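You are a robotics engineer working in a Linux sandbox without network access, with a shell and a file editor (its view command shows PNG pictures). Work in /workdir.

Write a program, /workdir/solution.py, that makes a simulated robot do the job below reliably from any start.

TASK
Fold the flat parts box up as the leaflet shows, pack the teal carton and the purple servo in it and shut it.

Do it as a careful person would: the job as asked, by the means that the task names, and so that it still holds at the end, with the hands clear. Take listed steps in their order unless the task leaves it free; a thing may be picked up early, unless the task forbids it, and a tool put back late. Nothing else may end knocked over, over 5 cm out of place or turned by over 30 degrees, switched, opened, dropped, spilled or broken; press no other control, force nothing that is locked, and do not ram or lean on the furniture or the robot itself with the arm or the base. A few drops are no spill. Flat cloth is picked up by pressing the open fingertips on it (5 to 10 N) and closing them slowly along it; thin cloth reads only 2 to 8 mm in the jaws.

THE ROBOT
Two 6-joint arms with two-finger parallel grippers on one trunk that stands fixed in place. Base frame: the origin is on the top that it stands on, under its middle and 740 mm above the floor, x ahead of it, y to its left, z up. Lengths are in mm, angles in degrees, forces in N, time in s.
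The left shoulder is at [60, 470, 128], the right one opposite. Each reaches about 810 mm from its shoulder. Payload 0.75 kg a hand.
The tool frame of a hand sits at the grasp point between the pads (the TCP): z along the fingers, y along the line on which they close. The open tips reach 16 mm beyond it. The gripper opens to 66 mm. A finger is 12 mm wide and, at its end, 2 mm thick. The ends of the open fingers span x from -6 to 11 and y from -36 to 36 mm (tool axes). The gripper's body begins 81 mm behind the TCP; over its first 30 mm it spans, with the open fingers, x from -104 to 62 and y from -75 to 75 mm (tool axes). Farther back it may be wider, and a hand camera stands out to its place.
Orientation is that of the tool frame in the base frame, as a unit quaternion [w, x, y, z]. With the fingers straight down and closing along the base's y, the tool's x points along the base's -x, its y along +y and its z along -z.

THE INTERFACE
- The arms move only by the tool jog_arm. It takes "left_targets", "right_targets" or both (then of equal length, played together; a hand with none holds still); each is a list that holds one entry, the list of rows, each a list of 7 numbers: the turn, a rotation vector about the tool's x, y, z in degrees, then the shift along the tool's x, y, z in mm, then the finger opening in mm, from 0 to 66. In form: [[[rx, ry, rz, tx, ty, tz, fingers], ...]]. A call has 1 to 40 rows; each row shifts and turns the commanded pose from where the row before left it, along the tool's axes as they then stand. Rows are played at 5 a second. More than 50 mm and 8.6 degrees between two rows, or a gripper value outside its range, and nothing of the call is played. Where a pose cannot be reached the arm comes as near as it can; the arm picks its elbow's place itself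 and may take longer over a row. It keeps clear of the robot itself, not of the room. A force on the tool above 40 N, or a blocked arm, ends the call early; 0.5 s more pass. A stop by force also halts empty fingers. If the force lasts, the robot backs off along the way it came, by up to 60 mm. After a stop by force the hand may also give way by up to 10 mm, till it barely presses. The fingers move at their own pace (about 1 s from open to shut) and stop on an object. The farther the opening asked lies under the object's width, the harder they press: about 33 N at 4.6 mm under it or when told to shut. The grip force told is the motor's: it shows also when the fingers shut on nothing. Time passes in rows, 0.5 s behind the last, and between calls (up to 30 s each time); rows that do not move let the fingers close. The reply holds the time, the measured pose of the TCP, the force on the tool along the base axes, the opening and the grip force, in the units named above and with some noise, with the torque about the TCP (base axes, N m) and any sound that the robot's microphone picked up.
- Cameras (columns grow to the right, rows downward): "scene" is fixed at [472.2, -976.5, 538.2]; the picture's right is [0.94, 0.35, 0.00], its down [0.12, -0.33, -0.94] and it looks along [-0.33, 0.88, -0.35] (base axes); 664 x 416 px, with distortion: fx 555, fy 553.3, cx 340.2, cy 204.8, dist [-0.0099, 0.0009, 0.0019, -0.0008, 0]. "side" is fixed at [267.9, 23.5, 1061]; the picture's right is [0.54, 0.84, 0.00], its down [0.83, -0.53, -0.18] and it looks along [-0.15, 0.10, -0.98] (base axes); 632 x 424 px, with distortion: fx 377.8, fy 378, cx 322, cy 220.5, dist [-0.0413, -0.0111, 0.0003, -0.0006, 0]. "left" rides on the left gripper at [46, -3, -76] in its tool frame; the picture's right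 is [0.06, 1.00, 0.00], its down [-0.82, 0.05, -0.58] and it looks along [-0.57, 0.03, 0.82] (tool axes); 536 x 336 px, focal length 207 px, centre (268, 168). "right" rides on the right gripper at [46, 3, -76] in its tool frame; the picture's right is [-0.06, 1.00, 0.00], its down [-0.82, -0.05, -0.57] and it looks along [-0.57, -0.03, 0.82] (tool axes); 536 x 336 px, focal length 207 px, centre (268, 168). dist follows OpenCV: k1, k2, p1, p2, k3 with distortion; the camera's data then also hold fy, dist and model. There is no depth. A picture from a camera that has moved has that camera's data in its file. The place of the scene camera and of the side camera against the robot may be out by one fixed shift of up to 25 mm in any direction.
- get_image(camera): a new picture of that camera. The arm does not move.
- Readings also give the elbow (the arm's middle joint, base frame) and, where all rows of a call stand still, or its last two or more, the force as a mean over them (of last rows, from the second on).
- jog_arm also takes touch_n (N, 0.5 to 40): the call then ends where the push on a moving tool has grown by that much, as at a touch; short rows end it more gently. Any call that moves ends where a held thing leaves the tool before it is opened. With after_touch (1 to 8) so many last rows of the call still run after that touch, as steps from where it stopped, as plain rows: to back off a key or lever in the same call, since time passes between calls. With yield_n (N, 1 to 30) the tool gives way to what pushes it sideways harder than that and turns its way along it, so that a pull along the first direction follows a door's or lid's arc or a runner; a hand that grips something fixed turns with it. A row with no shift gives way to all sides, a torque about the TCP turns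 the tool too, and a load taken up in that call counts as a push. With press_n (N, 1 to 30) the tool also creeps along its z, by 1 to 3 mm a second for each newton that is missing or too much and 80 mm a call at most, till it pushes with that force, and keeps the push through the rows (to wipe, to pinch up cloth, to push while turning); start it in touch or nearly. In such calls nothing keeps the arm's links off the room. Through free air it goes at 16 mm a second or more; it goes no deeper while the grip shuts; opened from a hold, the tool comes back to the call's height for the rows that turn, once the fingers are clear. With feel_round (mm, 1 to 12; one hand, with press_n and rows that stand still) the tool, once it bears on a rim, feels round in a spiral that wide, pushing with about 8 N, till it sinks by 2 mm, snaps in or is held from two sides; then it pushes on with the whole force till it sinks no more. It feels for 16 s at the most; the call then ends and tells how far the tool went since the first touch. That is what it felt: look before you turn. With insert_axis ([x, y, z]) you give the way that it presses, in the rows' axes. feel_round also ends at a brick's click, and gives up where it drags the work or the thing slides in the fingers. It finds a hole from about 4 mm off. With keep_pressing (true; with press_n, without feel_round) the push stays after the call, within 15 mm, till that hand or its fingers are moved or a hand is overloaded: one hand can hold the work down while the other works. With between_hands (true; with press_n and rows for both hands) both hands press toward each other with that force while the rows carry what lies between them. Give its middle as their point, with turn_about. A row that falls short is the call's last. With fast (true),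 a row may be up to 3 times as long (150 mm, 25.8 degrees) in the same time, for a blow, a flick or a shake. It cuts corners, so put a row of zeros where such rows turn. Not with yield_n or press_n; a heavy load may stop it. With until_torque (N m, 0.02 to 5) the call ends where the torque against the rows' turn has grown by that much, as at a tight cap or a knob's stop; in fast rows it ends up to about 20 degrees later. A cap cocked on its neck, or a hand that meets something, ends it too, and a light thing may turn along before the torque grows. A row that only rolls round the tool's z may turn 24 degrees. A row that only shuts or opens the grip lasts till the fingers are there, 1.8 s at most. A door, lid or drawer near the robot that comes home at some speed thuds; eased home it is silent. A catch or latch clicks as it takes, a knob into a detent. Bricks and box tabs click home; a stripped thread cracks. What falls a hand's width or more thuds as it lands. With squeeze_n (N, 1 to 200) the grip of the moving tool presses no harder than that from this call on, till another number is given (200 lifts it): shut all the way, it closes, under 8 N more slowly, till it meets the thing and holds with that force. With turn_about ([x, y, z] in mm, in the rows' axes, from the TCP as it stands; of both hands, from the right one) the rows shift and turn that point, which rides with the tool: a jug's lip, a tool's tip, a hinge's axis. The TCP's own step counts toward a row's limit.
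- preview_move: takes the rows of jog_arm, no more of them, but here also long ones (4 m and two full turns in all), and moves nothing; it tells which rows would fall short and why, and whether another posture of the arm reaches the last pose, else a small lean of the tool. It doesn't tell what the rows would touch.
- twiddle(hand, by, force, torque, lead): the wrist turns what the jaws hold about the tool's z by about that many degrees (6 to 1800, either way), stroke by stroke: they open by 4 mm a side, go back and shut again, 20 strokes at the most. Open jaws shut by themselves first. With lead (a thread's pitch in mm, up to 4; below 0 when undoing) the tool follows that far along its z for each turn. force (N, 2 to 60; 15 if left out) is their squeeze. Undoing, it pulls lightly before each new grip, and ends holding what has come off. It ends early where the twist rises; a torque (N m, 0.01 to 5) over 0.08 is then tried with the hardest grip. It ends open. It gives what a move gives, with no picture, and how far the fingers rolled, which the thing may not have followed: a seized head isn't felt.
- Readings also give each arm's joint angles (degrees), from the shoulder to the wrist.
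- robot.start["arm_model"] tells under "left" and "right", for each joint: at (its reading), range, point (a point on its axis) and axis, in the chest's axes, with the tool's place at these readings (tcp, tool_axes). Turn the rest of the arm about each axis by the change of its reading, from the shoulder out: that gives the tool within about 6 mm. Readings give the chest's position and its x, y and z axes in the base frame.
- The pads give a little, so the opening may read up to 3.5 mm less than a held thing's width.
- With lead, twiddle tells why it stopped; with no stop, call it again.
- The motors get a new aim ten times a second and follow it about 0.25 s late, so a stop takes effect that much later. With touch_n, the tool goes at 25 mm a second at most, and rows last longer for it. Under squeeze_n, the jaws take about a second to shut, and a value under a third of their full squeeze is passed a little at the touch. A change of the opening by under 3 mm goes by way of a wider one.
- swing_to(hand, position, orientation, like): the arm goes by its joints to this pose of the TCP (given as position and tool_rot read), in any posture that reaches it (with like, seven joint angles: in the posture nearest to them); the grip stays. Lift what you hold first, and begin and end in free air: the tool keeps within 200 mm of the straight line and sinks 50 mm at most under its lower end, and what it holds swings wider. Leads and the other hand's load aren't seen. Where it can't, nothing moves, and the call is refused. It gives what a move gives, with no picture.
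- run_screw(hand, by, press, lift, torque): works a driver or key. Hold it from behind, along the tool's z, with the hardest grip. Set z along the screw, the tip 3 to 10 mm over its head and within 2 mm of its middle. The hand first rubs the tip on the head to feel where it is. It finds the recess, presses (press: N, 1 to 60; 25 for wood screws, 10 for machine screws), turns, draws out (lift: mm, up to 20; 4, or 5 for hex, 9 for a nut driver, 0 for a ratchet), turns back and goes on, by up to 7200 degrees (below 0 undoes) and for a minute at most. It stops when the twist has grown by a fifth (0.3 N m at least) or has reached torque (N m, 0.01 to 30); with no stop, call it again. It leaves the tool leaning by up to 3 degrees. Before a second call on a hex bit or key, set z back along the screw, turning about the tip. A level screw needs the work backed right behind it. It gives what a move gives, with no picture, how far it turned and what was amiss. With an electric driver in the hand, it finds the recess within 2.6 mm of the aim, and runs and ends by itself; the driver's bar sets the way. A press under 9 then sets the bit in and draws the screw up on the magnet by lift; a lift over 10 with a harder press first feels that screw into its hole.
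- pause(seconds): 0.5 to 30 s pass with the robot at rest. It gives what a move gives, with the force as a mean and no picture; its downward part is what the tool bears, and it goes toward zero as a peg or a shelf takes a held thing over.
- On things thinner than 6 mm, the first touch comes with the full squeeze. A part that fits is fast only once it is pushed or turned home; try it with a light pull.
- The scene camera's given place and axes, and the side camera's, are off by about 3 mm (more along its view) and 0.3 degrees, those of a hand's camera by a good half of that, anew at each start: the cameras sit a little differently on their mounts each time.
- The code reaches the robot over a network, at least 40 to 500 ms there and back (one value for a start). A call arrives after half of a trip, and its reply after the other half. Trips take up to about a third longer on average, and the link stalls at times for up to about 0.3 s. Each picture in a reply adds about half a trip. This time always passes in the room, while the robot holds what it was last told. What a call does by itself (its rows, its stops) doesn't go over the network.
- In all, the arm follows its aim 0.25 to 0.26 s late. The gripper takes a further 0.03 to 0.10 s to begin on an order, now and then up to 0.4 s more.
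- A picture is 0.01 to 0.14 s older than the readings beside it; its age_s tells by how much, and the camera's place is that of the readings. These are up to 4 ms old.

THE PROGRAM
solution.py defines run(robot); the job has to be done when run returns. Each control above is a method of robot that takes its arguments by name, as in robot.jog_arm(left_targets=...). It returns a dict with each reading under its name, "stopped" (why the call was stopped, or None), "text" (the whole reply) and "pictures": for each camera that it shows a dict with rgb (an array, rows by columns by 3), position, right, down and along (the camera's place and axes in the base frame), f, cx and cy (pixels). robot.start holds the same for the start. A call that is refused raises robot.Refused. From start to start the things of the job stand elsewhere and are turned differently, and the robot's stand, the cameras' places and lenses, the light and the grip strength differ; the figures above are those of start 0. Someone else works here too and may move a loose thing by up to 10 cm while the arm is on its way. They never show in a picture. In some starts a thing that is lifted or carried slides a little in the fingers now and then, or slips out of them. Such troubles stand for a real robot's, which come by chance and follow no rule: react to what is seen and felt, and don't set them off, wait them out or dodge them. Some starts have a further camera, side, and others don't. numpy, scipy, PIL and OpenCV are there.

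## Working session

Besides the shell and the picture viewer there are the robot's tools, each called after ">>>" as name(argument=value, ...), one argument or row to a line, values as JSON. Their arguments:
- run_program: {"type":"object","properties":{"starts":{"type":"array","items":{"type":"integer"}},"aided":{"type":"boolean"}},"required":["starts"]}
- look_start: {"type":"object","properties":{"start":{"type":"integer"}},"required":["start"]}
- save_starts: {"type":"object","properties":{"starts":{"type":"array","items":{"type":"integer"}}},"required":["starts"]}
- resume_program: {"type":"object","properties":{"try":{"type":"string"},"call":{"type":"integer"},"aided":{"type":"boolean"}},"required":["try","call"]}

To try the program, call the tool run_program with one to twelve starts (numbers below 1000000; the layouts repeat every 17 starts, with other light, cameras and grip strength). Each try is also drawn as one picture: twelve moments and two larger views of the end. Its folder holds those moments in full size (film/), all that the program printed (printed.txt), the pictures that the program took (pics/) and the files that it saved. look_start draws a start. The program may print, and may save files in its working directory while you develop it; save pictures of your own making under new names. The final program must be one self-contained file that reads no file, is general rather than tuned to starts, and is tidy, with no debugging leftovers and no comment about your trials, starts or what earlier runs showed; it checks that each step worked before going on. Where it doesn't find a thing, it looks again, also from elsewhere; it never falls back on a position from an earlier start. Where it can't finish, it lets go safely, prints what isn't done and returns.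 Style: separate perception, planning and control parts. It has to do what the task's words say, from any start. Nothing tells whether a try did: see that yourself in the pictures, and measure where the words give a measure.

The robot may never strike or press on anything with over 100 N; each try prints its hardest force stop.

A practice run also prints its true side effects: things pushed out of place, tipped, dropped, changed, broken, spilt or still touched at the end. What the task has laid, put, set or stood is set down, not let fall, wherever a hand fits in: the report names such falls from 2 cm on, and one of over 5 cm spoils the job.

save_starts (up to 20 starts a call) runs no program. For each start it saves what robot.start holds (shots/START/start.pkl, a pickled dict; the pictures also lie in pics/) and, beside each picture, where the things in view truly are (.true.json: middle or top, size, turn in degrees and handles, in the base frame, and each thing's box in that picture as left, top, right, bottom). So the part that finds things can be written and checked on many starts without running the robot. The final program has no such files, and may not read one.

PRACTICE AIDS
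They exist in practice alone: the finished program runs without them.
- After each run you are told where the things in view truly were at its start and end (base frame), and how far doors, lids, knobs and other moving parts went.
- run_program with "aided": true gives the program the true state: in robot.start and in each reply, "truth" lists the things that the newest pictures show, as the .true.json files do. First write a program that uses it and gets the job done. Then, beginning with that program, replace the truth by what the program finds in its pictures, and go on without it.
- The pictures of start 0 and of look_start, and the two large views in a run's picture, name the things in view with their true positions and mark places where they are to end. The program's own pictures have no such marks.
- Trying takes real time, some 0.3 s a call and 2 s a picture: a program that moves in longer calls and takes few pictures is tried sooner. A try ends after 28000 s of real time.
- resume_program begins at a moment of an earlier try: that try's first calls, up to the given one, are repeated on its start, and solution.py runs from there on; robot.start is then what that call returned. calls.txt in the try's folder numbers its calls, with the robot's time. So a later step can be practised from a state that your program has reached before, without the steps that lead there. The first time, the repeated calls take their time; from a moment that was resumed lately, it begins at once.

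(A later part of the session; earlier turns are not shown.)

```bash
cd /workdir && cat src/s_lid.py
```

```text
MIDDLE = (170, 25)  # the station where both hands reach the lid


class Closing(Bench):
    """Back wall, wings, flap and lid."""

    def on_front_wall(self, hand, z, opening, frame=None):
        return self.at((0, -78, z), self.across(hand), opening, frame=frame)

    def fetch_tray(self, hand, height):
        """Grip the tray by its front wall and bring it to the middle of the table."""
        arms, station = self.arms, self.station(*MIDDLE)
        self.hover(hand, lambda: self.on_front_wall(hand, 115, OPEN), height=height)
        arms.settle(hand, self.on_front_wall(hand, 80, 36))
        arms.follow(hand, [self.on_front_wall(hand, 27, 36)], step=15)
        arms.move(hand, [Pose(None, 0), STILL])
        self.dev(hand)
        if not 4 < arms.opening(hand) < 16 or self.tip(hand)[2] > 45:
            arms.move(hand, [Pose(None, 36), STILL])
            raise Snag("the fingers missed the front wall")
        arms.follow(hand, [self.on_front_wall(hand, 28, 0, station)] * 2, step=15)
        self.tracker.place_box(*station.origin[:2], heading(station.axes[:, 0]), 6, 3)

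    def tray_is_centred(self, slack=1.0):
        station = self.station(*MIDDLE)
        x, y, _ = station.origin - self.tracker.box().origin
        return max(abs(self.askew(station)) / 7, abs(x) / 16, abs(y) / 22) < slack

    def centre_tray(self, attempt):
        self.fetch_tray(self.far, 130)
        self.arms.move(self.far, [Pose(None, 36), STILL])
        self.arms.lift(self.far, 130, OPEN)
        self.survey_lid()
        return attempt > 0 or self.tray_is_centred()

    def rock_tray(self, attempt):
        """Rock the tray back by its front wall, so that the table creases the back wall."""
        hand, arms, tracker = self.near, self.arms, self.tracker

        def tipped(angle):
            axes = turn(-angle * X)
            tray = self.station(*MIDDLE).carry(Frame(axes, WALL_Y * Y - axes @ (WALL_Y * Y)))
            return self.on_front_wall(hand, 26, 0, tray)

        self.fetch_tray(hand, 200 if attempt else 115)
        arms.move(hand, [tipped(a) for a in range(7, 85, 7)], step=20)
        self.dev(hand)
        arms.wait(10)
        arms.move(hand, [tipped(a) for a in range(70, 9, -10)], step=25)
        arms.move(hand, [tipped(0), STILL], step=6)
        arms.move(hand, [Pose(None, 36), STILL])
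        arms.lift(hand, 150, OPEN)
        tracker.loosen_box(8, 3)
        tracker.expect("lid", 3, 3)
        tracker.doubt("back", -2, 60, 22)
        self.hover(hand, lambda: self.at((0, 60, 190), self.across(hand), OPEN))
        tracker.expect("back", tracker.angle("back"), 3)
        return tracker.angle("back") > 7

    def tip_tray(self):
        self.arms.travel(self.far, self.overview(self.far, 200, 275, 180))
        self.let_go(self.near)
        self.insist(self.near, "the back wall does not rise", self.rock_tray)

    def hold_floor(self):
        if self.is_packed(CARTON):
            self.hold(self.far, 0, -52, self.axes(self.far, 0, -4), opening=46, newtons=22)
        else:
            self.hold(self.far, 0, -8, self.across(self.far, -10), opening=46, newtons=24)

    def on_flap(self, hand, back, lid, flap, opening=0, y=316, lean=None, x=0, skew=0):
        """A grip on the flap's free edge. With `lean`, the hand leans so instead of along the flap."""
        flap = flap if lean is None else 90 - lean - back - lid
        axes = self.across(hand, 90) @ turn(skew * Y)
        return self.riding("flap", (x, y, 1.5), axes, opening, {"back": back, "lid": lid, "flap": flap})

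    def check_flap_grip(self, hand):
        if self.arms.opening(hand) < 1:
            self.arms.move(hand, [Pose(None, OPEN), STILL])
            raise Snag("the flap is not in the fingers")

    def steer_lid(self, attempt):
        """Take the lid by its flap and steer it: first the lid's crease, then the back wall."""
        hand, arms, tracker = self.near, self.arms, self.tracker

        def reach_for(short):
            angle = min(90, lean + self.slope())
            tool = self.riding("flap", (x, 318, 1.5), self.across(hand, angle), OPEN, {"flap": 0}).frame
            deeper = np.clip(tool(Z * TIP)[2] - 16, 0, 23 * (1 - sin(angle)))
            return Pose(Frame(tool.axes, tool((deeper - short) * Z)), OPEN)

        def over_crease():
            tool = reach_for(0).frame
            bent = folded(tracker.angle("back"), tracker.angle("lid"), y=318, lean=min(lean, 90 - self.slope()))
            return Pose(Frame(tool.axes, vec(*bent.frame.origin[:2], tool.origin[2])))

        def folded(back, lid, flap=0, **options):
            return self.on_flap(hand, back, lid, flap, x=x, **options)

        x, lean = 0, 24
        self.hover(hand, lambda: reach_for(75), height=280 if attempt else 250)
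        for x, lean in ((0, 24), (25 * self.lane, 22), (45 * self.lane, 18), (54 * self.lane, 14), (56 * self.lane, 8)):
            if arms.reaches(hand, [reach_for(55), reach_for(-8)]):
                break
        log('   flap grip', x, lean)
        arms.settle(hand, reach_for(55), tolerance=5)
        arms.move(hand, [reach_for(0), over_crease(), Pose(None, 0), STILL], step=15)
        self.dev(hand)
        self.check_flap_grip(hand)
        depth = np.interp(self.slope(), (25, 60), (303, 314))
        arms.move(hand, [folded(*folds, y=depth) for folds in ((22, 45), (16, 75), (10, 98))] + [STILL] * 15, step=12)
        self.dev(hand)
        self.check_flap_grip(hand)
        arms.move(hand, [folded(*folds, y=314, lean=-8) for folds in ((35, 62), (60, 40), (80, 28), (93, 21))]
                  + [STILL] * 20, step=12)
        self.dev(hand)
        self.check_flap_grip(hand)
        arms.wait(6)
        arms.move(hand, [folded(70, 32, lean=-8), folded(46, 44, 8), Pose(None, OPEN), STILL,
                         folded(46, 44, opening=OPEN, y=375), STILL], step=15)
        tracker.loosen_box(4, 2)
        tracker.expect("back", 46, 4)
        tracker.doubt("lid", -20, 75, 47)
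        tracker.expect("flap", 0, 3)
        return self.measure(hand, "lid") > 30

    def raise_lid(self, attempt):
        if attempt:
            self.review_lid()
            if self.lid_stands():
                return True
        if self.far not in self.arms.pressing:
            self.hold_floor()
        return self.steer_lid(attempt)

    def raise_back_wall(self):
        self.arms.travel(self.near, self.at((0, 270, 260), self.across(self.near, 15), OPEN), height=260)
        self.insist(self.near, "the lid does not rise", self.raise_lid, attempts=4, height=300)

    def by_wing(self, s, angle, depth, y, opening=OPEN, lead=0.0):
        """Fingers that point down the raised lid, this far out on a wing folded by `angle`."""
        way, facing = (vec(s * cos(a), 0, sin(a)) for a in (angle, angle + lead))
        axes = np.column_stack([-facing, np.cross(Y, facing), -Y])
        return self.riding("lid", vec(s * WING_X, y, BOARD / 2) + depth * way, axes, opening, {})

    def over_wing(self, s):
        return self.by_wing(s, 70, 43, 345)

    def sight_wing(self, s, likely):
        """After work on a wing, find it and the lid again from above."""
        tracker, name = self.tracker, ("wing", s)
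        back, lid = tracker.angle("back"), tracker.angle("lid")
        self.arms.move(self.near, [self.over_wing(s), STILL], step=20)
        tracker.loosen_box(4, 2)
        tracker.expect("flap", tracker.angle("flap"), 4)
        tracker.doubt(name, 0, 110, likely)
        folds = [(back + sag, lid - sag + tilt) for sag in (-8, -1, 6) for tilt in (-4, 4)]
        tracker.choose(self.arms.shot(self.near), [{"back": (b, 3), "lid": (a, 3)} for b, a in folds])
        tracker.expect(name, tracker.angle(name), 4)

    def twist_wing(self, s):
        """Grip the wing and turn it about its crease."""
        hand, arms, start = self.near, self.arms, self.tracker.angle(("wing", s))

        def grip(angle, opening, y=249, lead=0.0):
            return self.by_wing(s, angle, 43, y, opening, lead)

        arms.move(hand, [grip(start, OPEN, 340)], free=True)
        arms.settle(hand, grip(start, 50, 300), tolerance=4)
        arms.follow(hand, [grip(start, 50)], step=15)
        arms.move(hand, [Pose(None, 0), STILL])
        arms.move(hand, [grip(a, 0, lead=a / 7) for a in range(16, 122, 15) if a > start] + [STILL] * 4, step=12)
        self.dev(hand)
        arms.move(hand, [grip(a, 0) for a in (110, 95, 80, 70)] + [Pose(None, 26), STILL, grip(70, 26, 330)], step=15)
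        self.sight_wing(s, 68)

    def hem_wing(self, s, gap):
        """Take lid and wing between the fingers and pinch their crease nearly flat."""
        hand, arms = self.near, self.arms
        start = np.clip(self.tracker.angle(("wing", s)), 65, 90)

        def jaws(angle, depth, opening=OPEN, y=252):
            return self.by_wing(s, 90 + angle / 2, depth, y, opening)

        arms.settle(hand, jaws(start, -22, y=352), tolerance=4)
        arms.move(hand, [jaws(start, -22, y=300), jaws(start, -14), jaws(start, 6)], step=15)
        arms.follow(hand, [jaws(start + 10, 22), jaws(105, 29, 56), jaws(125, 33, 40), jaws(145, 35, 27),
                           jaws(160, 36, gap)], most=(10, 6, 10))
        arms.move(hand, [Pose(None, gap)] + [STILL] * 12)
        self.dev(hand)
        arms.move(hand, [jaws(135, 32, 44), STILL, jaws(105, 20), jaws(90, -10), jaws(90, -16, y=350)], step=15)
        self.sight_wing(s, 94)

    def slope(self):
        return self.tracker.angle("back") + self.tracker.angle("lid")

    def lid_stands(self, least=64):
        return self.slope() > least and self.tracker.angle("back") > 26

    def fold_wing(self, s, gap, attempt):
        name = ("wing", s)
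        self.hover(self.near, lambda: self.over_wing(s), height=280)
        if self.tracker.angle(name) < 45:
            self.twist_wing(s)
        if self.tracker.angle(name) >= 45:
            self.hem_wing(s, gap - 2 * attempt)
        return attempt > 0 or not 45 <= self.tracker.angle(name) < 86

    def watching(self):
        """A pose from which the far hand sees the whole box from the front."""
        return self.at((0, -135, 165), self.axes(self.far, 0, -40), OPEN)

    def survey_lid(self):
        """Measure back wall, lid and wings anew from the front."""
        hand, tracker, wings = self.far, self.tracker, [("wing", s) for s in (-1, 1)]
        tracker.loosen_box(8, 2)
        with tracker.ignoring("back"):
            self.hover(hand, self.watching)
        tracker.loosen_box(5, 1.5)
        tracker.expect("flap", tracker.angle("flap"), 5)
        before = {name: tracker.angle(name) for name in wings}
        for name in wings:
            tracker.doubt(name, -3, 110, before[name])
        guesses = [{name: (tracker.angle(name), 2.5) for name in ("back", "lid")}]
        guesses += [{"back": (back, 4), "lid": (lid, 4)} for back in range(4, 55, 12)
                    for lid in range(-10, 56, 13)]
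        tracker.choose(self.arms.shot(hand), guesses, enough=0.42)
        self.hover(hand, lambda: self.at((0, -35, 215), self.axes(hand, 0, -42), OPEN))
        for name in wings:
            tracker.expect(name, min(tracker.angle(name), before[name] + 2), 3)
        self.dev(hand)

    def behind_lid(self, y, z):
        return self.at((0, y, z), self.across(self.near, 30), OPEN)

    def review_lid(self):
        """Take both hands off, measure the lid and put the tray back if it has been shoved."""
        self.arms.travel(self.near, self.behind_lid(200, 250), height=290)
        self.let_go(self.far)
        self.survey_lid()
        if not self.tray_is_centred():
            self.insist(self.far, "the tray cannot be put straight", self.centre_tray)

    def at_hinge(self, back, lid, gap=0.0, up=0.0):
        """The upper finger on the lid near its hinge, the lower one ready behind the back wall."""
        tip = self.on_panel("lid", (0, LID_Y + 27, 0), back=back, lid=lid) + (0, gap, up)
        return self.at(tip, self.across(self.near, 51), 36, -Y)

    def behind_hinge(self, gap, up):
        return self.at_hinge(self.tracker.angle("back"), self.tracker.angle("lid"), gap, up)

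    def fold_wings(self):
        """Fold both wings so far that they will come down between the sides."""
        for gap in (15, 13, 12, 11):
            if not self.lid_stands(73):
                self.insist(self.near, "the lid does not rise", self.raise_lid, height=300)
            if self.splayed_wings(84) and self.far not in self.arms.pressing:
                self.hold_floor()
            for s in self.splayed_wings(84):
                self.insist(self.near, "a wing of the lid is not folded", self.fold_wing, s, gap, height=300)
            self.review_lid()
            if self.lid_stands(73) and not self.splayed_wings(84):
                return
        if self.splayed_wings(76) or not self.lid_stands():
            raise Unfinished("the wings of the lid do not stay folded")

    def splayed_wings(self, least):
        return [s for s in (-1, 1) if self.tracker.angle(("wing", s)) < least]

    def back_up_hinge(self):
        hand, arms = self.near, self.arms
        self.tracker.loosen_folds(2)
        self.hover(self.far, self.watching)
        _, y, z = self.on_panel("flap", (0, FLAP_EDGE, 0), flap=-20)
        arms.move(hand, [self.at((0, y + 35, z + up), self.across(hand, lean), 36, -Y) for up, lean in ((35, 30), (-45, 40))],
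                  step=15)
        arms.move(hand, [self.behind_hinge(45, 55), self.behind_hinge(25, 2)], step=15)
        arms.follow(hand, [self.behind_hinge(8, 0), self.behind_hinge(0, 0)], most=(6, 6, 8))
        self.dev(hand)

    def yaw_towards_far_arm(self):
        """By so much the box is turned into the far arm's plane, where its wrist would lie straight."""
        return self.askew(self.station(*MIDDLE)) * self.lane

    def measure_flap(self, likely):
        self.tracker.loosen_folds(2)
        self.tracker.doubt("flap", -15, 100, likely)
        self.arms.travel(self.far, self.watching(), height=200)
        self.flap_rest = self.measure(self.far, "flap")

    def twist_flap(self, slope):
        """Grip the flap from the front and turn it down, while the lid leans back to this slope."""
        hand, arms, tracker = self.far, self.arms, self.tracker
        self.hover(hand, lambda: self.at((0, -40, 230), self.across(hand, -45), OPEN), height=200)
        back, lid, start = (tracker.angle(name) for name in ("back", "lid", "flap"))
        skew, upright = np.clip(self.yaw_towards_far_arm() + 3, 0, 12), max(lid, 84 - back)

        def reach_for(y, short):
            axes = self.across(hand, back + lid + start + lean) @ turn(skew * Y)
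            tool = self.riding("flap", (0, y, 1.5), axes, OPEN, {}).frame
            return Pose(Frame(tool.axes, tool(-short * Z)), OPEN)

        def folded(*folds, **options):
            return self.on_flap(hand, back, *folds, skew=skew, **options)

        for lean in -np.clip(back + lid + start - 90, (38, 43, 48), 75):
            if arms.reaches(hand, [reach_for(322, 60), reach_for(316, -4)]):
                break
        arms.move(hand, [reach_for(322, 60), STILL], step=20)
        arms.follow(hand, [reach_for(322, 32), reach_for(316, 0)], step=12)
        self.dev(hand)
        arms.follow(hand, [folded(upright, 0, y=312, lean=lean)], step=5)
        arms.move(hand, [STILL])
        self.dev(hand)
        self.check_flap_grip(hand)
        way = np.linspace((upright, lean), (slope - back, -105), 6)
        arms.follow(hand, [folded(led_back, 0, y=312, lean=leaning) for led_back, leaning in way[1:]], step=10)
        self.dev(hand)
        arms.wait(6)
        lid = min(lid, 88 - back)
        arms.follow(hand, [folded(lid - less, flap, y=312) for less, flap in ((8, 95), (2, 68))], step=12)
        away = arms.goal(hand).axes @ Z * -60
        arms.move(hand, [Pose(None, 46), STILL, arms.shifted(hand, away)], step=12)
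        tracker.loosen_box(10, 3)

    def release_hinge(self):
        self.hinge_held = False
        if self.tip(self.near)[2] < 110:
            self.arms.move(self.near, [self.arms.shifted(self.near, self.tracker.box().axes @ vec(0, 70, 25))], step=8)

    def free_lid(self):
        """Let the lid spring up and find out how it stands."""
        tracker = self.tracker
        self.release_hinge()
        self.arms.move(self.near, [self.behind_lid(215, 170), self.behind_lid(215, 250), STILL], step=20, free=True)
        tracker.expect("back", 45, 5)
        tracker.expect("lid", 45, 5)
        with tracker.ignoring("flap"):
            self.review_lid()
            if not self.lid_stands():
                self.insist(self.near, "the lid does not rise", self.raise_lid, height=300)
                self.review_lid()
        self.measure_flap(min(tracker.angle("flap"), 70))

    def fold_flap(self, attempt):
        if attempt:
            self.free_lid()
        self.back_up_hinge()
        if self.flap_rest < 62:
            self.twist_flap(66 - 3 * attempt)
            self.measure_flap(64)
        in_place = self.tracker.agreement > 0.3 and (attempt > 1 or self.tray_is_centred(1.3))
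        return in_place and self.flap_rest > 57 - 4 * attempt

    def bend_flap(self):
        self.insist(self.far, "the lid's flap is not folded", self.fold_flap, attempts=4, height=260)

    def front_finger(self, y, z):
        """Low and from the front; turned so that the far wrist does not come to lie straight."""
        turned = np.clip(self.yaw_towards_far_arm(), 0, 10) * self.lane
        return self.at((-14 * self.lane, y, z), turn(turned * Z) @ self.axes(self.far, 0, -42), 44)

    def right_back_wall(self):
        """The far hand stops the tray; the near one rights the back wall and tips the lid."""
        hand, arms, tracker = self.near, self.arms, self.tracker
        arms.settle(self.far, self.front_finger(-112, 85), tolerance=4)
        arms.follow(self.far, [self.front_finger(-101, 52), self.front_finger(-91, 47), self.front_finger(-87, 46)], step=10)
        way = np.linspace(min(tracker.angle("back") + 12, 55), 76, 3)
        arms.follow(hand, [self.at_hinge(back, 52) for back in way], most=(6, 8, 8))
        self.dev(hand)
        for _ in range(3):
            rest = self.tip(hand)[1] - 58
            if rest < 9 or arms.move(hand, [arms.shifted(hand, tracker.box().axes @ Y * -rest)], step=2, touch_n=16):
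                break
        self.dev(hand)
        log('   front finger', ii(self.tip(self.far)))
        tracker.state[:3] += tracker.box().axes @ Y * np.clip(self.tip(self.far)[1] + 87.5, -10, 10)
        tracker.covered = [name for name in NAMES if name[0] == "ear"]
        tracker.expect("back", 88, 2)
        wall = self.tip(hand, Y)[1] - 1
        arms.move(hand, [Pose(None, 64), STILL])
        arms.follow(hand, [self.at((0, wall, 51), self.across(hand, lean), 64, Y) for lean in (48, 43, 39)],
                    most=(4, 5, 8))
        arms.move(self.far, [self.front_finger(-104, 58), self.front_finger(-130, 92)], step=15)
        tracker.state[:3] += tracker.box().axes @ Y * (self.tip(hand, Y)[1] - wall - 4)
        tracker.loosen_box(6, 1)
        self.hinge_held = True
        self.dev(hand)

    def lid_stays_down(self):
        """Take the far hand back and look how lid and flap stand. Only a flap that is tucked
        in keeps the lid so low that it hides the contents."""
        hand, tracker = self.far, self.tracker
        self.arms.travel(hand, self.watching(), height=150)
        tracker.loosen_box(7, 1.5)
        shot = self.arms.shot(hand)
        down = not contents_show(shot, tracker.box().relative(tracker.camera(shot)))
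        if down:
            folds = [(88, 79, 95), (88, 85, 92), (88, 91, 88)]
        elif self.hinge_held:
            folds = [(88, lid, flap) for lid in (42, 50, 57, 64) for flap in (self.flap_rest, 38, 12)]
        else:
            return False
        tracker.choose(shot, [{"back": (back, 1.4), "lid": (lid, 3), "flap": (flap, 5)} for back, lid, flap in folds])
        self.dev(hand)
        return down

    def push_flap_in(self, attempt):
        """One finger takes the lid down while the other bends the flap in behind the front wall."""
        hand, arms, tracker = self.far, self.arms, self.tracker

        def astride(slope, flap, reach=32):
            folds = {"lid": slope - tracker.angle("back"), "flap": flap}
            upper = self.on_panel("lid", (0, FLAP_Y - 26, 0), **folds)
            lower = self.on_panel("flap", (0, FLAP_Y + reach, 0), **folds)
            lean = -heading((upper - lower)[1:])
            return self.at((upper + lower) / 2, self.across(hand, lean), norm(upper - lower))

        self.hover(hand, lambda: self.at((0, -55, 185), self.across(hand, -14), OPEN), height=185)
        rest, bent = tracker.angle("flap"), 113 + 4 * attempt
        arms.move(hand, [self.at((0, -50, 160), self.across(hand, -12), 56), STILL], step=15)
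        arms.follow(hand, [astride(slope, rest) for slope in (149, 154, 156)], most=(6, 4, 14))
        self.dev(hand)
        arms.follow(hand, [astride(157, 82), astride(157, 100), astride(159, bent)], step=4, most=(6, 4, 14))
        self.dev(hand)
        arms.follow(hand, [astride(163, bent), astride(167, bent - 2)], step=4, most=(6, 4, 14))
        self.dev(hand)
        arms.follow(hand, [astride(168, 72, 28), astride(173, 20, 22)], step=4, most=(6, 4, 14))
        self.dev(hand)
        arms.move(hand, [arms.shifted(hand, tracker.box().axes @ vec(0, -8, 30))], step=10)

    def lower_lid(self, anew=False):
        def lower(attempt):
            if attempt or anew:
                self.free_lid()
                self.bend_flap()
            self.right_back_wall()
            return self.lid_stays_down() or self.is_ready_to_tuck()

        self.insist(self.far, "the lid does not come down", lower)

    def is_ready_to_tuck(self):
        return self.slope() > 130 and self.tracker.angle("flap") > 44

    def tuck_flap(self):
        def tuck(attempt):
            if attempt == 3 or not self.is_ready_to_tuck():
                self.lower_lid(anew=True)
            self.push_flap_in(attempt % 3)
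            return self.lid_stays_down()

        self.insist(self.far, "the flap is not tucked in", tuck, attempts=5)

    def press_lid(self, attempt):
        hand, arms = self.far, self.arms
        axes = self.axes(hand, 0, -25)
        arms.settle(hand, self.at((0, -55, 125), axes, 36), tolerance=4)
        arms.follow(hand, [self.at((0, -55, z), axes, 36) for z in (90, 78, 68, 62 - 2 * attempt)], step=5)
        self.dev(hand)
        self.release_hinge()
        arms.move(self.near, [self.behind_lid(215, 170)], step=20, free=True)
        arms.wait(2)
        arms.lift(hand, 115)
        if self.lid_stays_down():
            return self.slope() > 175 - 4 * attempt
        self.lower_lid(anew=True)
        self.tuck_flap()
        return False

    def shut_lid(self):
        self.insist(self.far, "the lid is not shut", self.press_lid, attempts=4)
        self.dev(self.far)
```

```bash
cd /workdir && dev/O 086; cat dev/K; cat dev/C
```

```text
086_start109 t0 t7 t36 t238 t273 t340 t382 t398 t445 t491 t536 t745 t800 t896 t918 t978 t997
086_start112 t0 t7 t42 t189 t227 t295 t337 t353 t400 t446 t493 t820 t883 t930 t957 t986 t1004
086_start113 t0 t7 t50 t293 t333 t408 t451 t469 t514 t561 t610 t726 t786 t836 t1211
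  SNAG the flap is not in the fingers
  SNAG the fingers missed the front wall
  SNAG the fingers missed the front wall
  SNAG the fingers missed the front wall
UNFINISHED the tray cannot be put straight: the fingers missed the front wall
086_start114 t0 t7 t14 t257 t296 t393 t440 t457 t510 t559 t608 t723 t787 t839 t865 t900 t921
086_start117 t0 t7 t38 t200 t238 t308 t349 t365 t412 t460 t507 t613 t669 t718 t740 t771
  SNAG the box is not to be seen
  SNAG the right hand could not get to its place
  SNAG the box is not to be seen
  SNAG the fingers missed the front wall
  SNAG the right hand could not get to its place
  SNAG the fingers missed the front wall
  SNAG the left hand was held up on its way
  SNAG the left hand could not get to its place
UNFINISHED the tray cannot be put straight: the left hand could not get to its place
086_start118 t0 t7 t16 t200 t237 t297 t337 t352 t398 t443 t498 t649 t698 t745 t769 t799 t818
086_start119 t0 t7 t40 t263 t303 t369 t412 t429 t477 t524 t571 t750 t813 t861 t884 t915 t934
086_start120 t0 t7 t13 t326 t365 t454 t496 t512 t556 t602 t650 t898 t957 t1006 t1029 t1090 t1109
#!/bin/bash
# only the truth lines of a stage on
W=170 /workdir/dev/C $1 $2 | grep "^# \|>\| C\| !\|SNAG" | grep -v ">lid_st" | sed 's/ w[-+]=[-0-9/]*//g; s/ t[0-9]* / /; s/back=/b/; s/lid=/l/; s/flap=/f/; s/lean([-0-9]* /L/; s/>\(..\)[a-z_]*[0-9][0-9]/\1/' | head -${3:-100}
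#!/bin/bash
# compact log: dev/C RUNGLOB [from-stage]
for r in /workdir/runs/$1*; do echo "# $(basename $r)"; sed -n "/== ${2:-}/,\$p" $r/log.txt | sed 's/  */ /g; s/ [es][-+][-+]*=[-0-9]*\(\/[-0-9]*\)\?\(\[[-0-9]*\]\)\?//g' | cut -c1-${W:-150} | head -${N:-200}; done
```

```bash
cd /workdir && W=170 N=60 dev/C 086_start117 lower_lid; grep -n "145\|stop" runs/086_start117/calls.txt | tail -12 | cut -c1-220
```

```text
# 086_start117
== lower_lid call 456 t718
 >right_2154 t728 back=63 lid=58 w-=93 w+=95 (-3 94 67) F(7 18 7) g36/0 lean(-0 51) T(163 -12 2 -175 0)
 !466 stopped in row 18 (right hand): the force on the tool change
#466 right_back_wall2157 N (-6 60 71) lag(0 0 0) F(-1 2 3) g35 q(60 0 138 100 26 -35) stopped in row 18 (right hand): the force on the tool changed by as mu
 >right_2159 t732 back=91 lid=69 flap=69 w-=93 w+=94 (-6 60 71) F(-1 2 3) g35/0 lean(1 52) T(167 -10 2 -173 0)
 front finger (12 -90 42)
 >right_2172 t739 back=91 lid=74 flap=70 w-=93 (-9 53 81) F(1 10 15) g63/0 lean(2 41) T(166 -9 1 -173 0)
 choose [('(38 116)', '(88 75 87)'), ('(18 118)', '(88 86 91)'), ('(16 129)', '(88 90 88)')]
 C66l (168 0 186) T(166 -9 -173) back=91/88 lid=74/75 flap=70/87
 >lid_st2189 t740 back=91 lid=74 flap=70 w-=93 (-3 -136 152) F(-1 4 -6) g66/0 lean(-1 -39) T(166 -9 1 -173 0)
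== tuck_flap call 476 t740
 L67l LOST 10/71 (168 0 186) T(166 -9 -173) e+-~87 front=90/85 back=91/88 lid=74/75 flap=70/87 w+~101
 L68l 16/65 (167 3 185) T(166 -9 -173) flap=70/88
 L69l 15/59 (167 3 185) T(165 -8 -174) back=91/95 flap=70/88
 >push_f2207 t754 back=91 lid=75 flap=70 w-=93 (1 -58 102) F(-2 13 -1) g44/0 lean(-0 -24) T(165 -8 1 -174 0)
 >push_f2209 t758 back=91 lid=75 flap=70 w-=93 (1 -53 95) F(-3 11 -1) g35/0 lean(0 -42) T(165 -8 1 -174 0)
 >push_f2211 t761 back=90 lid=78 flap=73 w-=93 (-2 -58 79) F(2 -2 5) g35/0 lean(1 -51) T(165 -7 1 -174 0)
 >push_f2213 t765 back=90 lid=84 flap=52 w-=93 (2 -73 75) F(1 -9 -1) g48/1 lean(-1 -2) T(164 -7 1 -174 0)
 choose [('(34 109)', '(86 78 90)'), ('(29 98)', '(87 77 91)'), ('(26 111)', '(89 93 88)')]
 C70l (166 16 185) T(164 -7 -174) back=90/86 lid=83/78 flap=58/90
 >lid_st2189 t771 back=90 lid=83 flap=58 w-=93 (5 -120 167) F(-2 9 2) g66/0 lean(0 -38) T(164 -7 1 -174 0)
== shut_lid call 501 t771
 >press_2243 t780 back=90 lid=83 flap=59 w-=93 (-0 -53 67) F(0 -4 16) g36/0 lean(0 -26) T(164 -7 1 -174 0)
 L72l 49/126 (167 -15 185) T(164 -7 -174) e++~89 front=90/82 top=81/87 inner=98/105 back~45 lid=60/45 flap=61/91 w+=94/100
 L73l 38/112 (168 -15 185) T(164 -7 -174) front=90/82 top=81/87 inner=98/105 lid=60/45 flap=61/91 w+=94/100
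 choose [('(44 125)', '(-6 -5)'), ('(44 125)', '(-1 -13)'), ('(42 155)', '(30 -13)')]
 C74l (167 -16 185) T(164 -7 -174) back=-99/-6 lid=60/-5 w-=93/18 w+=94/36
 L75l LOST -6/73 (167 -16 185) T(164 -7 -174) front=90/82 top=81/87 inner=98/104 back=83/-6 lid=60/-5 flap=61/91 w-=93/18[-1] w+~36
 L76l LOST 4/75 (167 -16 185) T(164 -7 -174) front=90/82 top=81/87 inner=98/104 back=83/-6 lid=60/-5 flap=61/91 w-=93/18[-1]
 L77l LOST 7/66 (167 -16 185) T(164 -7 -174) front=90/82 top=81/87 inner=98/104 back=83/-6 lid=60/-5 flap=61/91 w-=93/18[-1]
 L78l LOST 6/59 (167 -16 185) T(164 -7 -174) e+-~87 front=90/82 top=81/87 inner=98/104 back=83/-6 lid=60/-5 flap=61/91 w-=93/18[-1]
 SNAG the box is not to be seen
 L79l 43/110 (165 -13 185) T(164 -7 -174) e-+~95 top=81/89 back~45 lid=60/45 flap=61/91 w-=93/18[-2] w+=94/36[-3]
 choose [('(51 127)', '(5 -25)'), ('(51 128)', '(2 -22)'), ('(46 149)', '(16 7)')]
 C80l (165 -13 185) T(164 -7 -174) back=-99/5 lid=60/-25 w-=93/10 w+=94/8
 L81l LOST -3/79 (165 -13 185) T(164 -7 -174) top=81/91 back=83/5 lid=60/-25 flap=61/92 w-=93/10[0] w+~8
 L82l LOST 5/52 (165 -13 185) T(164 -7 -174) top=81/91 back=83/5 lid=60/-25 flap=61/92 w-=93/10[0]
 L83l 11/40 (165 -12 185) T(164 -7 -174) s-~95 s+~93 top=81/91 back=83/6 lid=60/-51 flap=61/92 w-=93/-3[-1] w+~18
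 L84l LOST -3/46 (165 -12 185) T(164 -7 -174) top=81/91 back=83/6 lid=60/-51 flap=61/92 w-=93/-3[-1]
 >survey2015 t848 back=83 lid=60 flap=61 w-=93 (-2 -40 223) F(-1 1 5) g66/0 lean(1 -42) T(164 -7 2 -174 0)
 L85l 29/106 (158 -28 187) T(169 -27 -171) front=90/78 top=81/88 back=86/6 lid=74/-51 flap=72/92 w-=93/-3
 holds left 22 (-0 4 29)
 !553 stopped in row 10 (right hand): the force on the tool passed
 holds left 22 (-0 6 28)
#556 hover1062 N (-5 291 11) lag(0 -0 -0) F(1 4 9) g64 q(21 -18 157 41 41 -18) 
 !557 stopped in row 13 (right hand): the force on the tool passed
 holds left 22 (-0 7 27)
#560 hover1062 N (-4 295 11) lag(0 -0 -0) F(1 3 10) g64 q(20 -19 157 39 41 -18) 
 SNAG the right hand could not get to its place
 L86l 52/130 (170 -73 188) T(174 -75 -170) e-+~94 s+~92 front=90/78 top=83/92 back=83/6 lid=60/-51 flap=72/92 w-=93/-3 w+=93/18
 L87l 35/118 (173 -75 189) T(174 -75 -170) front=90/79 top=83/93 back=83/6 lid=60/-51 flap=72/92 w-=93/-3 w+=93/18
 choose [('(44 134)', '(-4 -17)'), ('(39 125)', '(6 -51)'), ('(41 158)', '(1 54)')]
 C88l (175 -76 189) T(174 -75 -170) back=83/-4 lid=60/-17 w-=93/-3 w+=93/18
 L89l LOST -4/72 (175 -76 189) T(174 -75 -170) front=90/79 top=83/94 back=83/-4 lid=60/-17 flap=72/92 w-=93/-3[0] w+~18
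 L90l LOST 4/78 (175 -76 189) T(174 -75 -170) s+~92 front=90/79 top=83/94 back=83/-4 lid=60/-17 flap=72/92 w-=93/-3[0]
 L91l 15/45 (200 -42 193) T(174 -75 -170) s-~96 front=90/79 top=83/94 back=83/-4 lid=60/-29 flap=72/92 w-=93/-3[-2] w+~-3
 L92l LOST 7/65 (200 -42 193) T(174 -75 -170) e-+~94 front=90/79 top=83/94 back=83/-4 lid=60/-29 flap=72/92 w-=93/-3[-2]
 >survey2015 t902 back=83 lid=60 flap=72 w-=93 (-0 -37 225) F(-0 2 5) g66/0 lean(-0 -42) T(174 -75 2 -170 0)
 L93l LOST -19/97 (200 -42 193) T(174 -75 -170) front=90/79 top=83/94 back=83/-4 lid=60/-29 flap=72/92 w-=93/-3
 L94l LOST 11/71 (200 -42 193) T(174 -75 -170) e-+~94 front=90/79 top=83/94 back=83/-4 lid=60/-29 flap=72/92 w-=93/-3
100:100 145.6 s jog_arm
101:101 145.7 s get_image
145:145 211.1 s jog_arm
```

```bash
cd /workdir && dev/K 086_start113 bend_flap 60
```

```text
# 086_start113
 ba63 b43 l43 f-5 (1 141 53) F(4 7 -0) g36/0 L51) T(168 -29 2 178 0)
 tw95 b44 l44 f-5 (-0 140 217) F(1 -7 2) g66/0 L-34) T(168 -29 2 178 0)
 tw98 b39 l52 f31 (1 128 194) F(-6 25 8) g2/34 L-32) T(169 -27 2 178 0)
 tw02 b19 l57 f107 (-5 161 180) F(4 -16 9) g2/34 L-78) T(193 -6 3 -179 1)
 ri54 b63 l58 (0 93 67) F(4 17 6) g36/0 L51) T(177 -6 2 179 0)
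 !526 stopped in row 18 (right hand): the force on the tool change
 ri59 b90 l53 f61 (-2 59 69) F(2 0 1) g36/0 L52) T(180 -3 2 178 0)
 ri72 b90 l53 f61 (-3 53 77) F(1 13 14) g63/0 L41) T(180 -2 1 178 0)
 C79l (176 -6 178) T(180 -2 178) b90/90 l53/68 f61/13
 C81l (174 -14 178) T(175 -13 178) b-99/47 l52/49
 su15 l52 f61 (-2 -34 204) F(4 -9 -3) g66/0 L-37) T(175 -13 2 178 0)
 ba63 b51 l52 f61 (1 128 56) F(3 6 1) g36/0 L51) T(175 -13 2 178 0)
 tw95 b51 l52 f61 (-2 65 196) F(2 -11 0) g66/0 L-68) T(175 -13 2 178 0)
 tw98 b42 l65 f52 (-3 70 202) F(2 -10 -0) g2/33 L-68) T(175 -13 2 178 0)
 tw02 b28 l33 f126 (-7 158 171) F(7 -30 6) g2/33 L-80) T(201 26 2 176 0)
 C88l (175 -20 178) T(173 27 176) b-99/57 l42/35
 su15 l42 f70 (-7 -24 210) F(5 -11 -6) g66/0 L-39) T(173 27 2 176 0)
 ba63 b35 l42 f70 (0 125 62) F(1 8 2) g36/0 L51) T(173 27 2 176 0)
 tw95 b35 l42 f70 (-0 84 207) F(3 -13 -2) g66/0 L-58) T(173 27 2 176 0)
 tw98 b35 l42 f70 (-1 91 211) F(2 -8 -0) g0/21 L-59) T(173 27 2 176 0)
 SNAG the flap is not in the fingers
 C94l (177 -25 177) T(173 27 176) b-99/62 l42/32
 su15 l42 f70 (-2 -36 219) F(4 -11 -4) g66/0 L-38) T(173 27 2 176 0)
 ba63 b35 l42 f70 (-0 123 64) F(2 7 -2) g36/0 L51) T(173 27 2 176 0)
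 ri54 b40 l43 (0 92 65) F(1 7 1) g36/0 L51) T(173 27 2 176 0)
 ri59 b57 l57 (-0 57 66) F(1 9 1) g36/1 L51) T(173 27 2 176 0)
 ri72 b65 l56 f70 (-1 46 76) F(1 9 3) g64/1 L40) T(175 37 2 176 0)
 C98l (176 -9 176) T(175 37 176) b65/87 l56/40 f70/71
 C100l (175 -10 177) T(175 37 176) b-99/52 l52/52
 su15 l52 f70 (1 -30 212) F(3 -10 -5) g66/0 L-38) T(175 37 2 176 0)
 ba63 b51 l52 f70 (0 121 61) F(3 7 -0) g36/0 L51) T(175 37 2 176 0)
 tw95 b51 l52 f70 (-1 42 195) F(3 -9 0) g66/0 L-70) T(175 37 2 176 0)
 tw98 b47 l54 f52 (-1 50 200) F(2 -7 -0) g2/33 L-71) T(174 36 2 176 0)
 tw02 b36 l33 f111 (-10 153 181) F(6 -29 4) g2/32 L-80) T(194 22 2 177 1)
 C107l (171 16 178) T(163 21 178) b-99/44 l39/44
 su15 l39 f60 (-1 -41 208) F(4 -8 -3) g66/0 L-37) T(163 21 2 178 0)
 fe01 b45 l40 f60 (2 -82 26) F(0 4 5) g9/33 L4) T(163 28 2 180 0)
 C111l (164 -21 182) T(166 -16 -177) b-99/42 l40/44
 su15 l40 f60 (-1 -37 207) F(2 -9 -3) g66/0 L-37) T(166 -16 2 -177 0)
 ba63 b45 l40 f60 (1 143 49) F(4 6 0) g36/0 L51) T(166 -16 2 -177 0)
 tw95 b45 l40 f60 (-1 122 200) F(3 -15 -2) g66/0 L-49) T(166 -16 2 -177 0)
 tw98 b43 l41 f56 (-0 127 201) F(1 -11 -0) g2/32 L-50) T(166 -16 2 -177 0)
 tw02 b28 l36 f126 (-8 172 172) F(4 -25 9) g2/33 L-77) T(189 4 6 -178 3)
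 ri54 b56 l62 (0 93 67) F(2 13 4) g36/0 L51) T(166 5 2 -175 0)
 !756 stopped in row 11 (right hand): the force on the tool change
 !757 stopped in row 6 (right hand): the force on the tool changed
 ri59 b79 l52 (-3 62 72) F(3 9 3) g36/0 L51) T(170 8 2 -175 0)
 ri72 b82 l57 f69 (-3 57 76) F(-1 5 11) g63/0 L41) T(170 8 1 -175 0)
 C117l (163 1 184) T(170 8 -175) b82/88 l57/52 f69/67
 pu07 b86 l76 f69 (2 -64 102) F(-2 14 1) g49/0 L-10) T(170 8 2 -175 0)
 pu09 b86 l77 f79 (0 -56 95) F(-2 11 0) g35/0 L-38) T(174 2 2 -176 0)
 pu11 b86 l76 f81 (4 -51 95) F(0 -7 22) g35/0 L-49) T(176 -1 1 -176 0)
 pu13 b90 l88 f9 (-11 -78 74) F(-3 -8 6) g48/0 L1) T(170 -3 2 -177 0)
 C121l (159 -3 184) T(160 1 -178) b85/89 l66/62 f34/37
 C123l (160 -2 184) T(160 1 -178) b-99/48 l52/49
 su15 l52 f34 (-3 -38 210) F(2 -10 -4) g66/0 L-36) T(160 1 2 -178 0)
 ba63 b50 l52 f34 (0 129 56) F(4 7 1) g36/0 L51) T(160 1 2 -178 0)
 tw95 b50 l52 f34 (-1 69 206) F(2 -13 -3) g66/0 L-42) T(160 1 2 -178 0)
 tw98 b50 l52 f31 (-0 76 208) F(1 -7 1) g2/33 L-42) T(160 0 2 -177 0)
```

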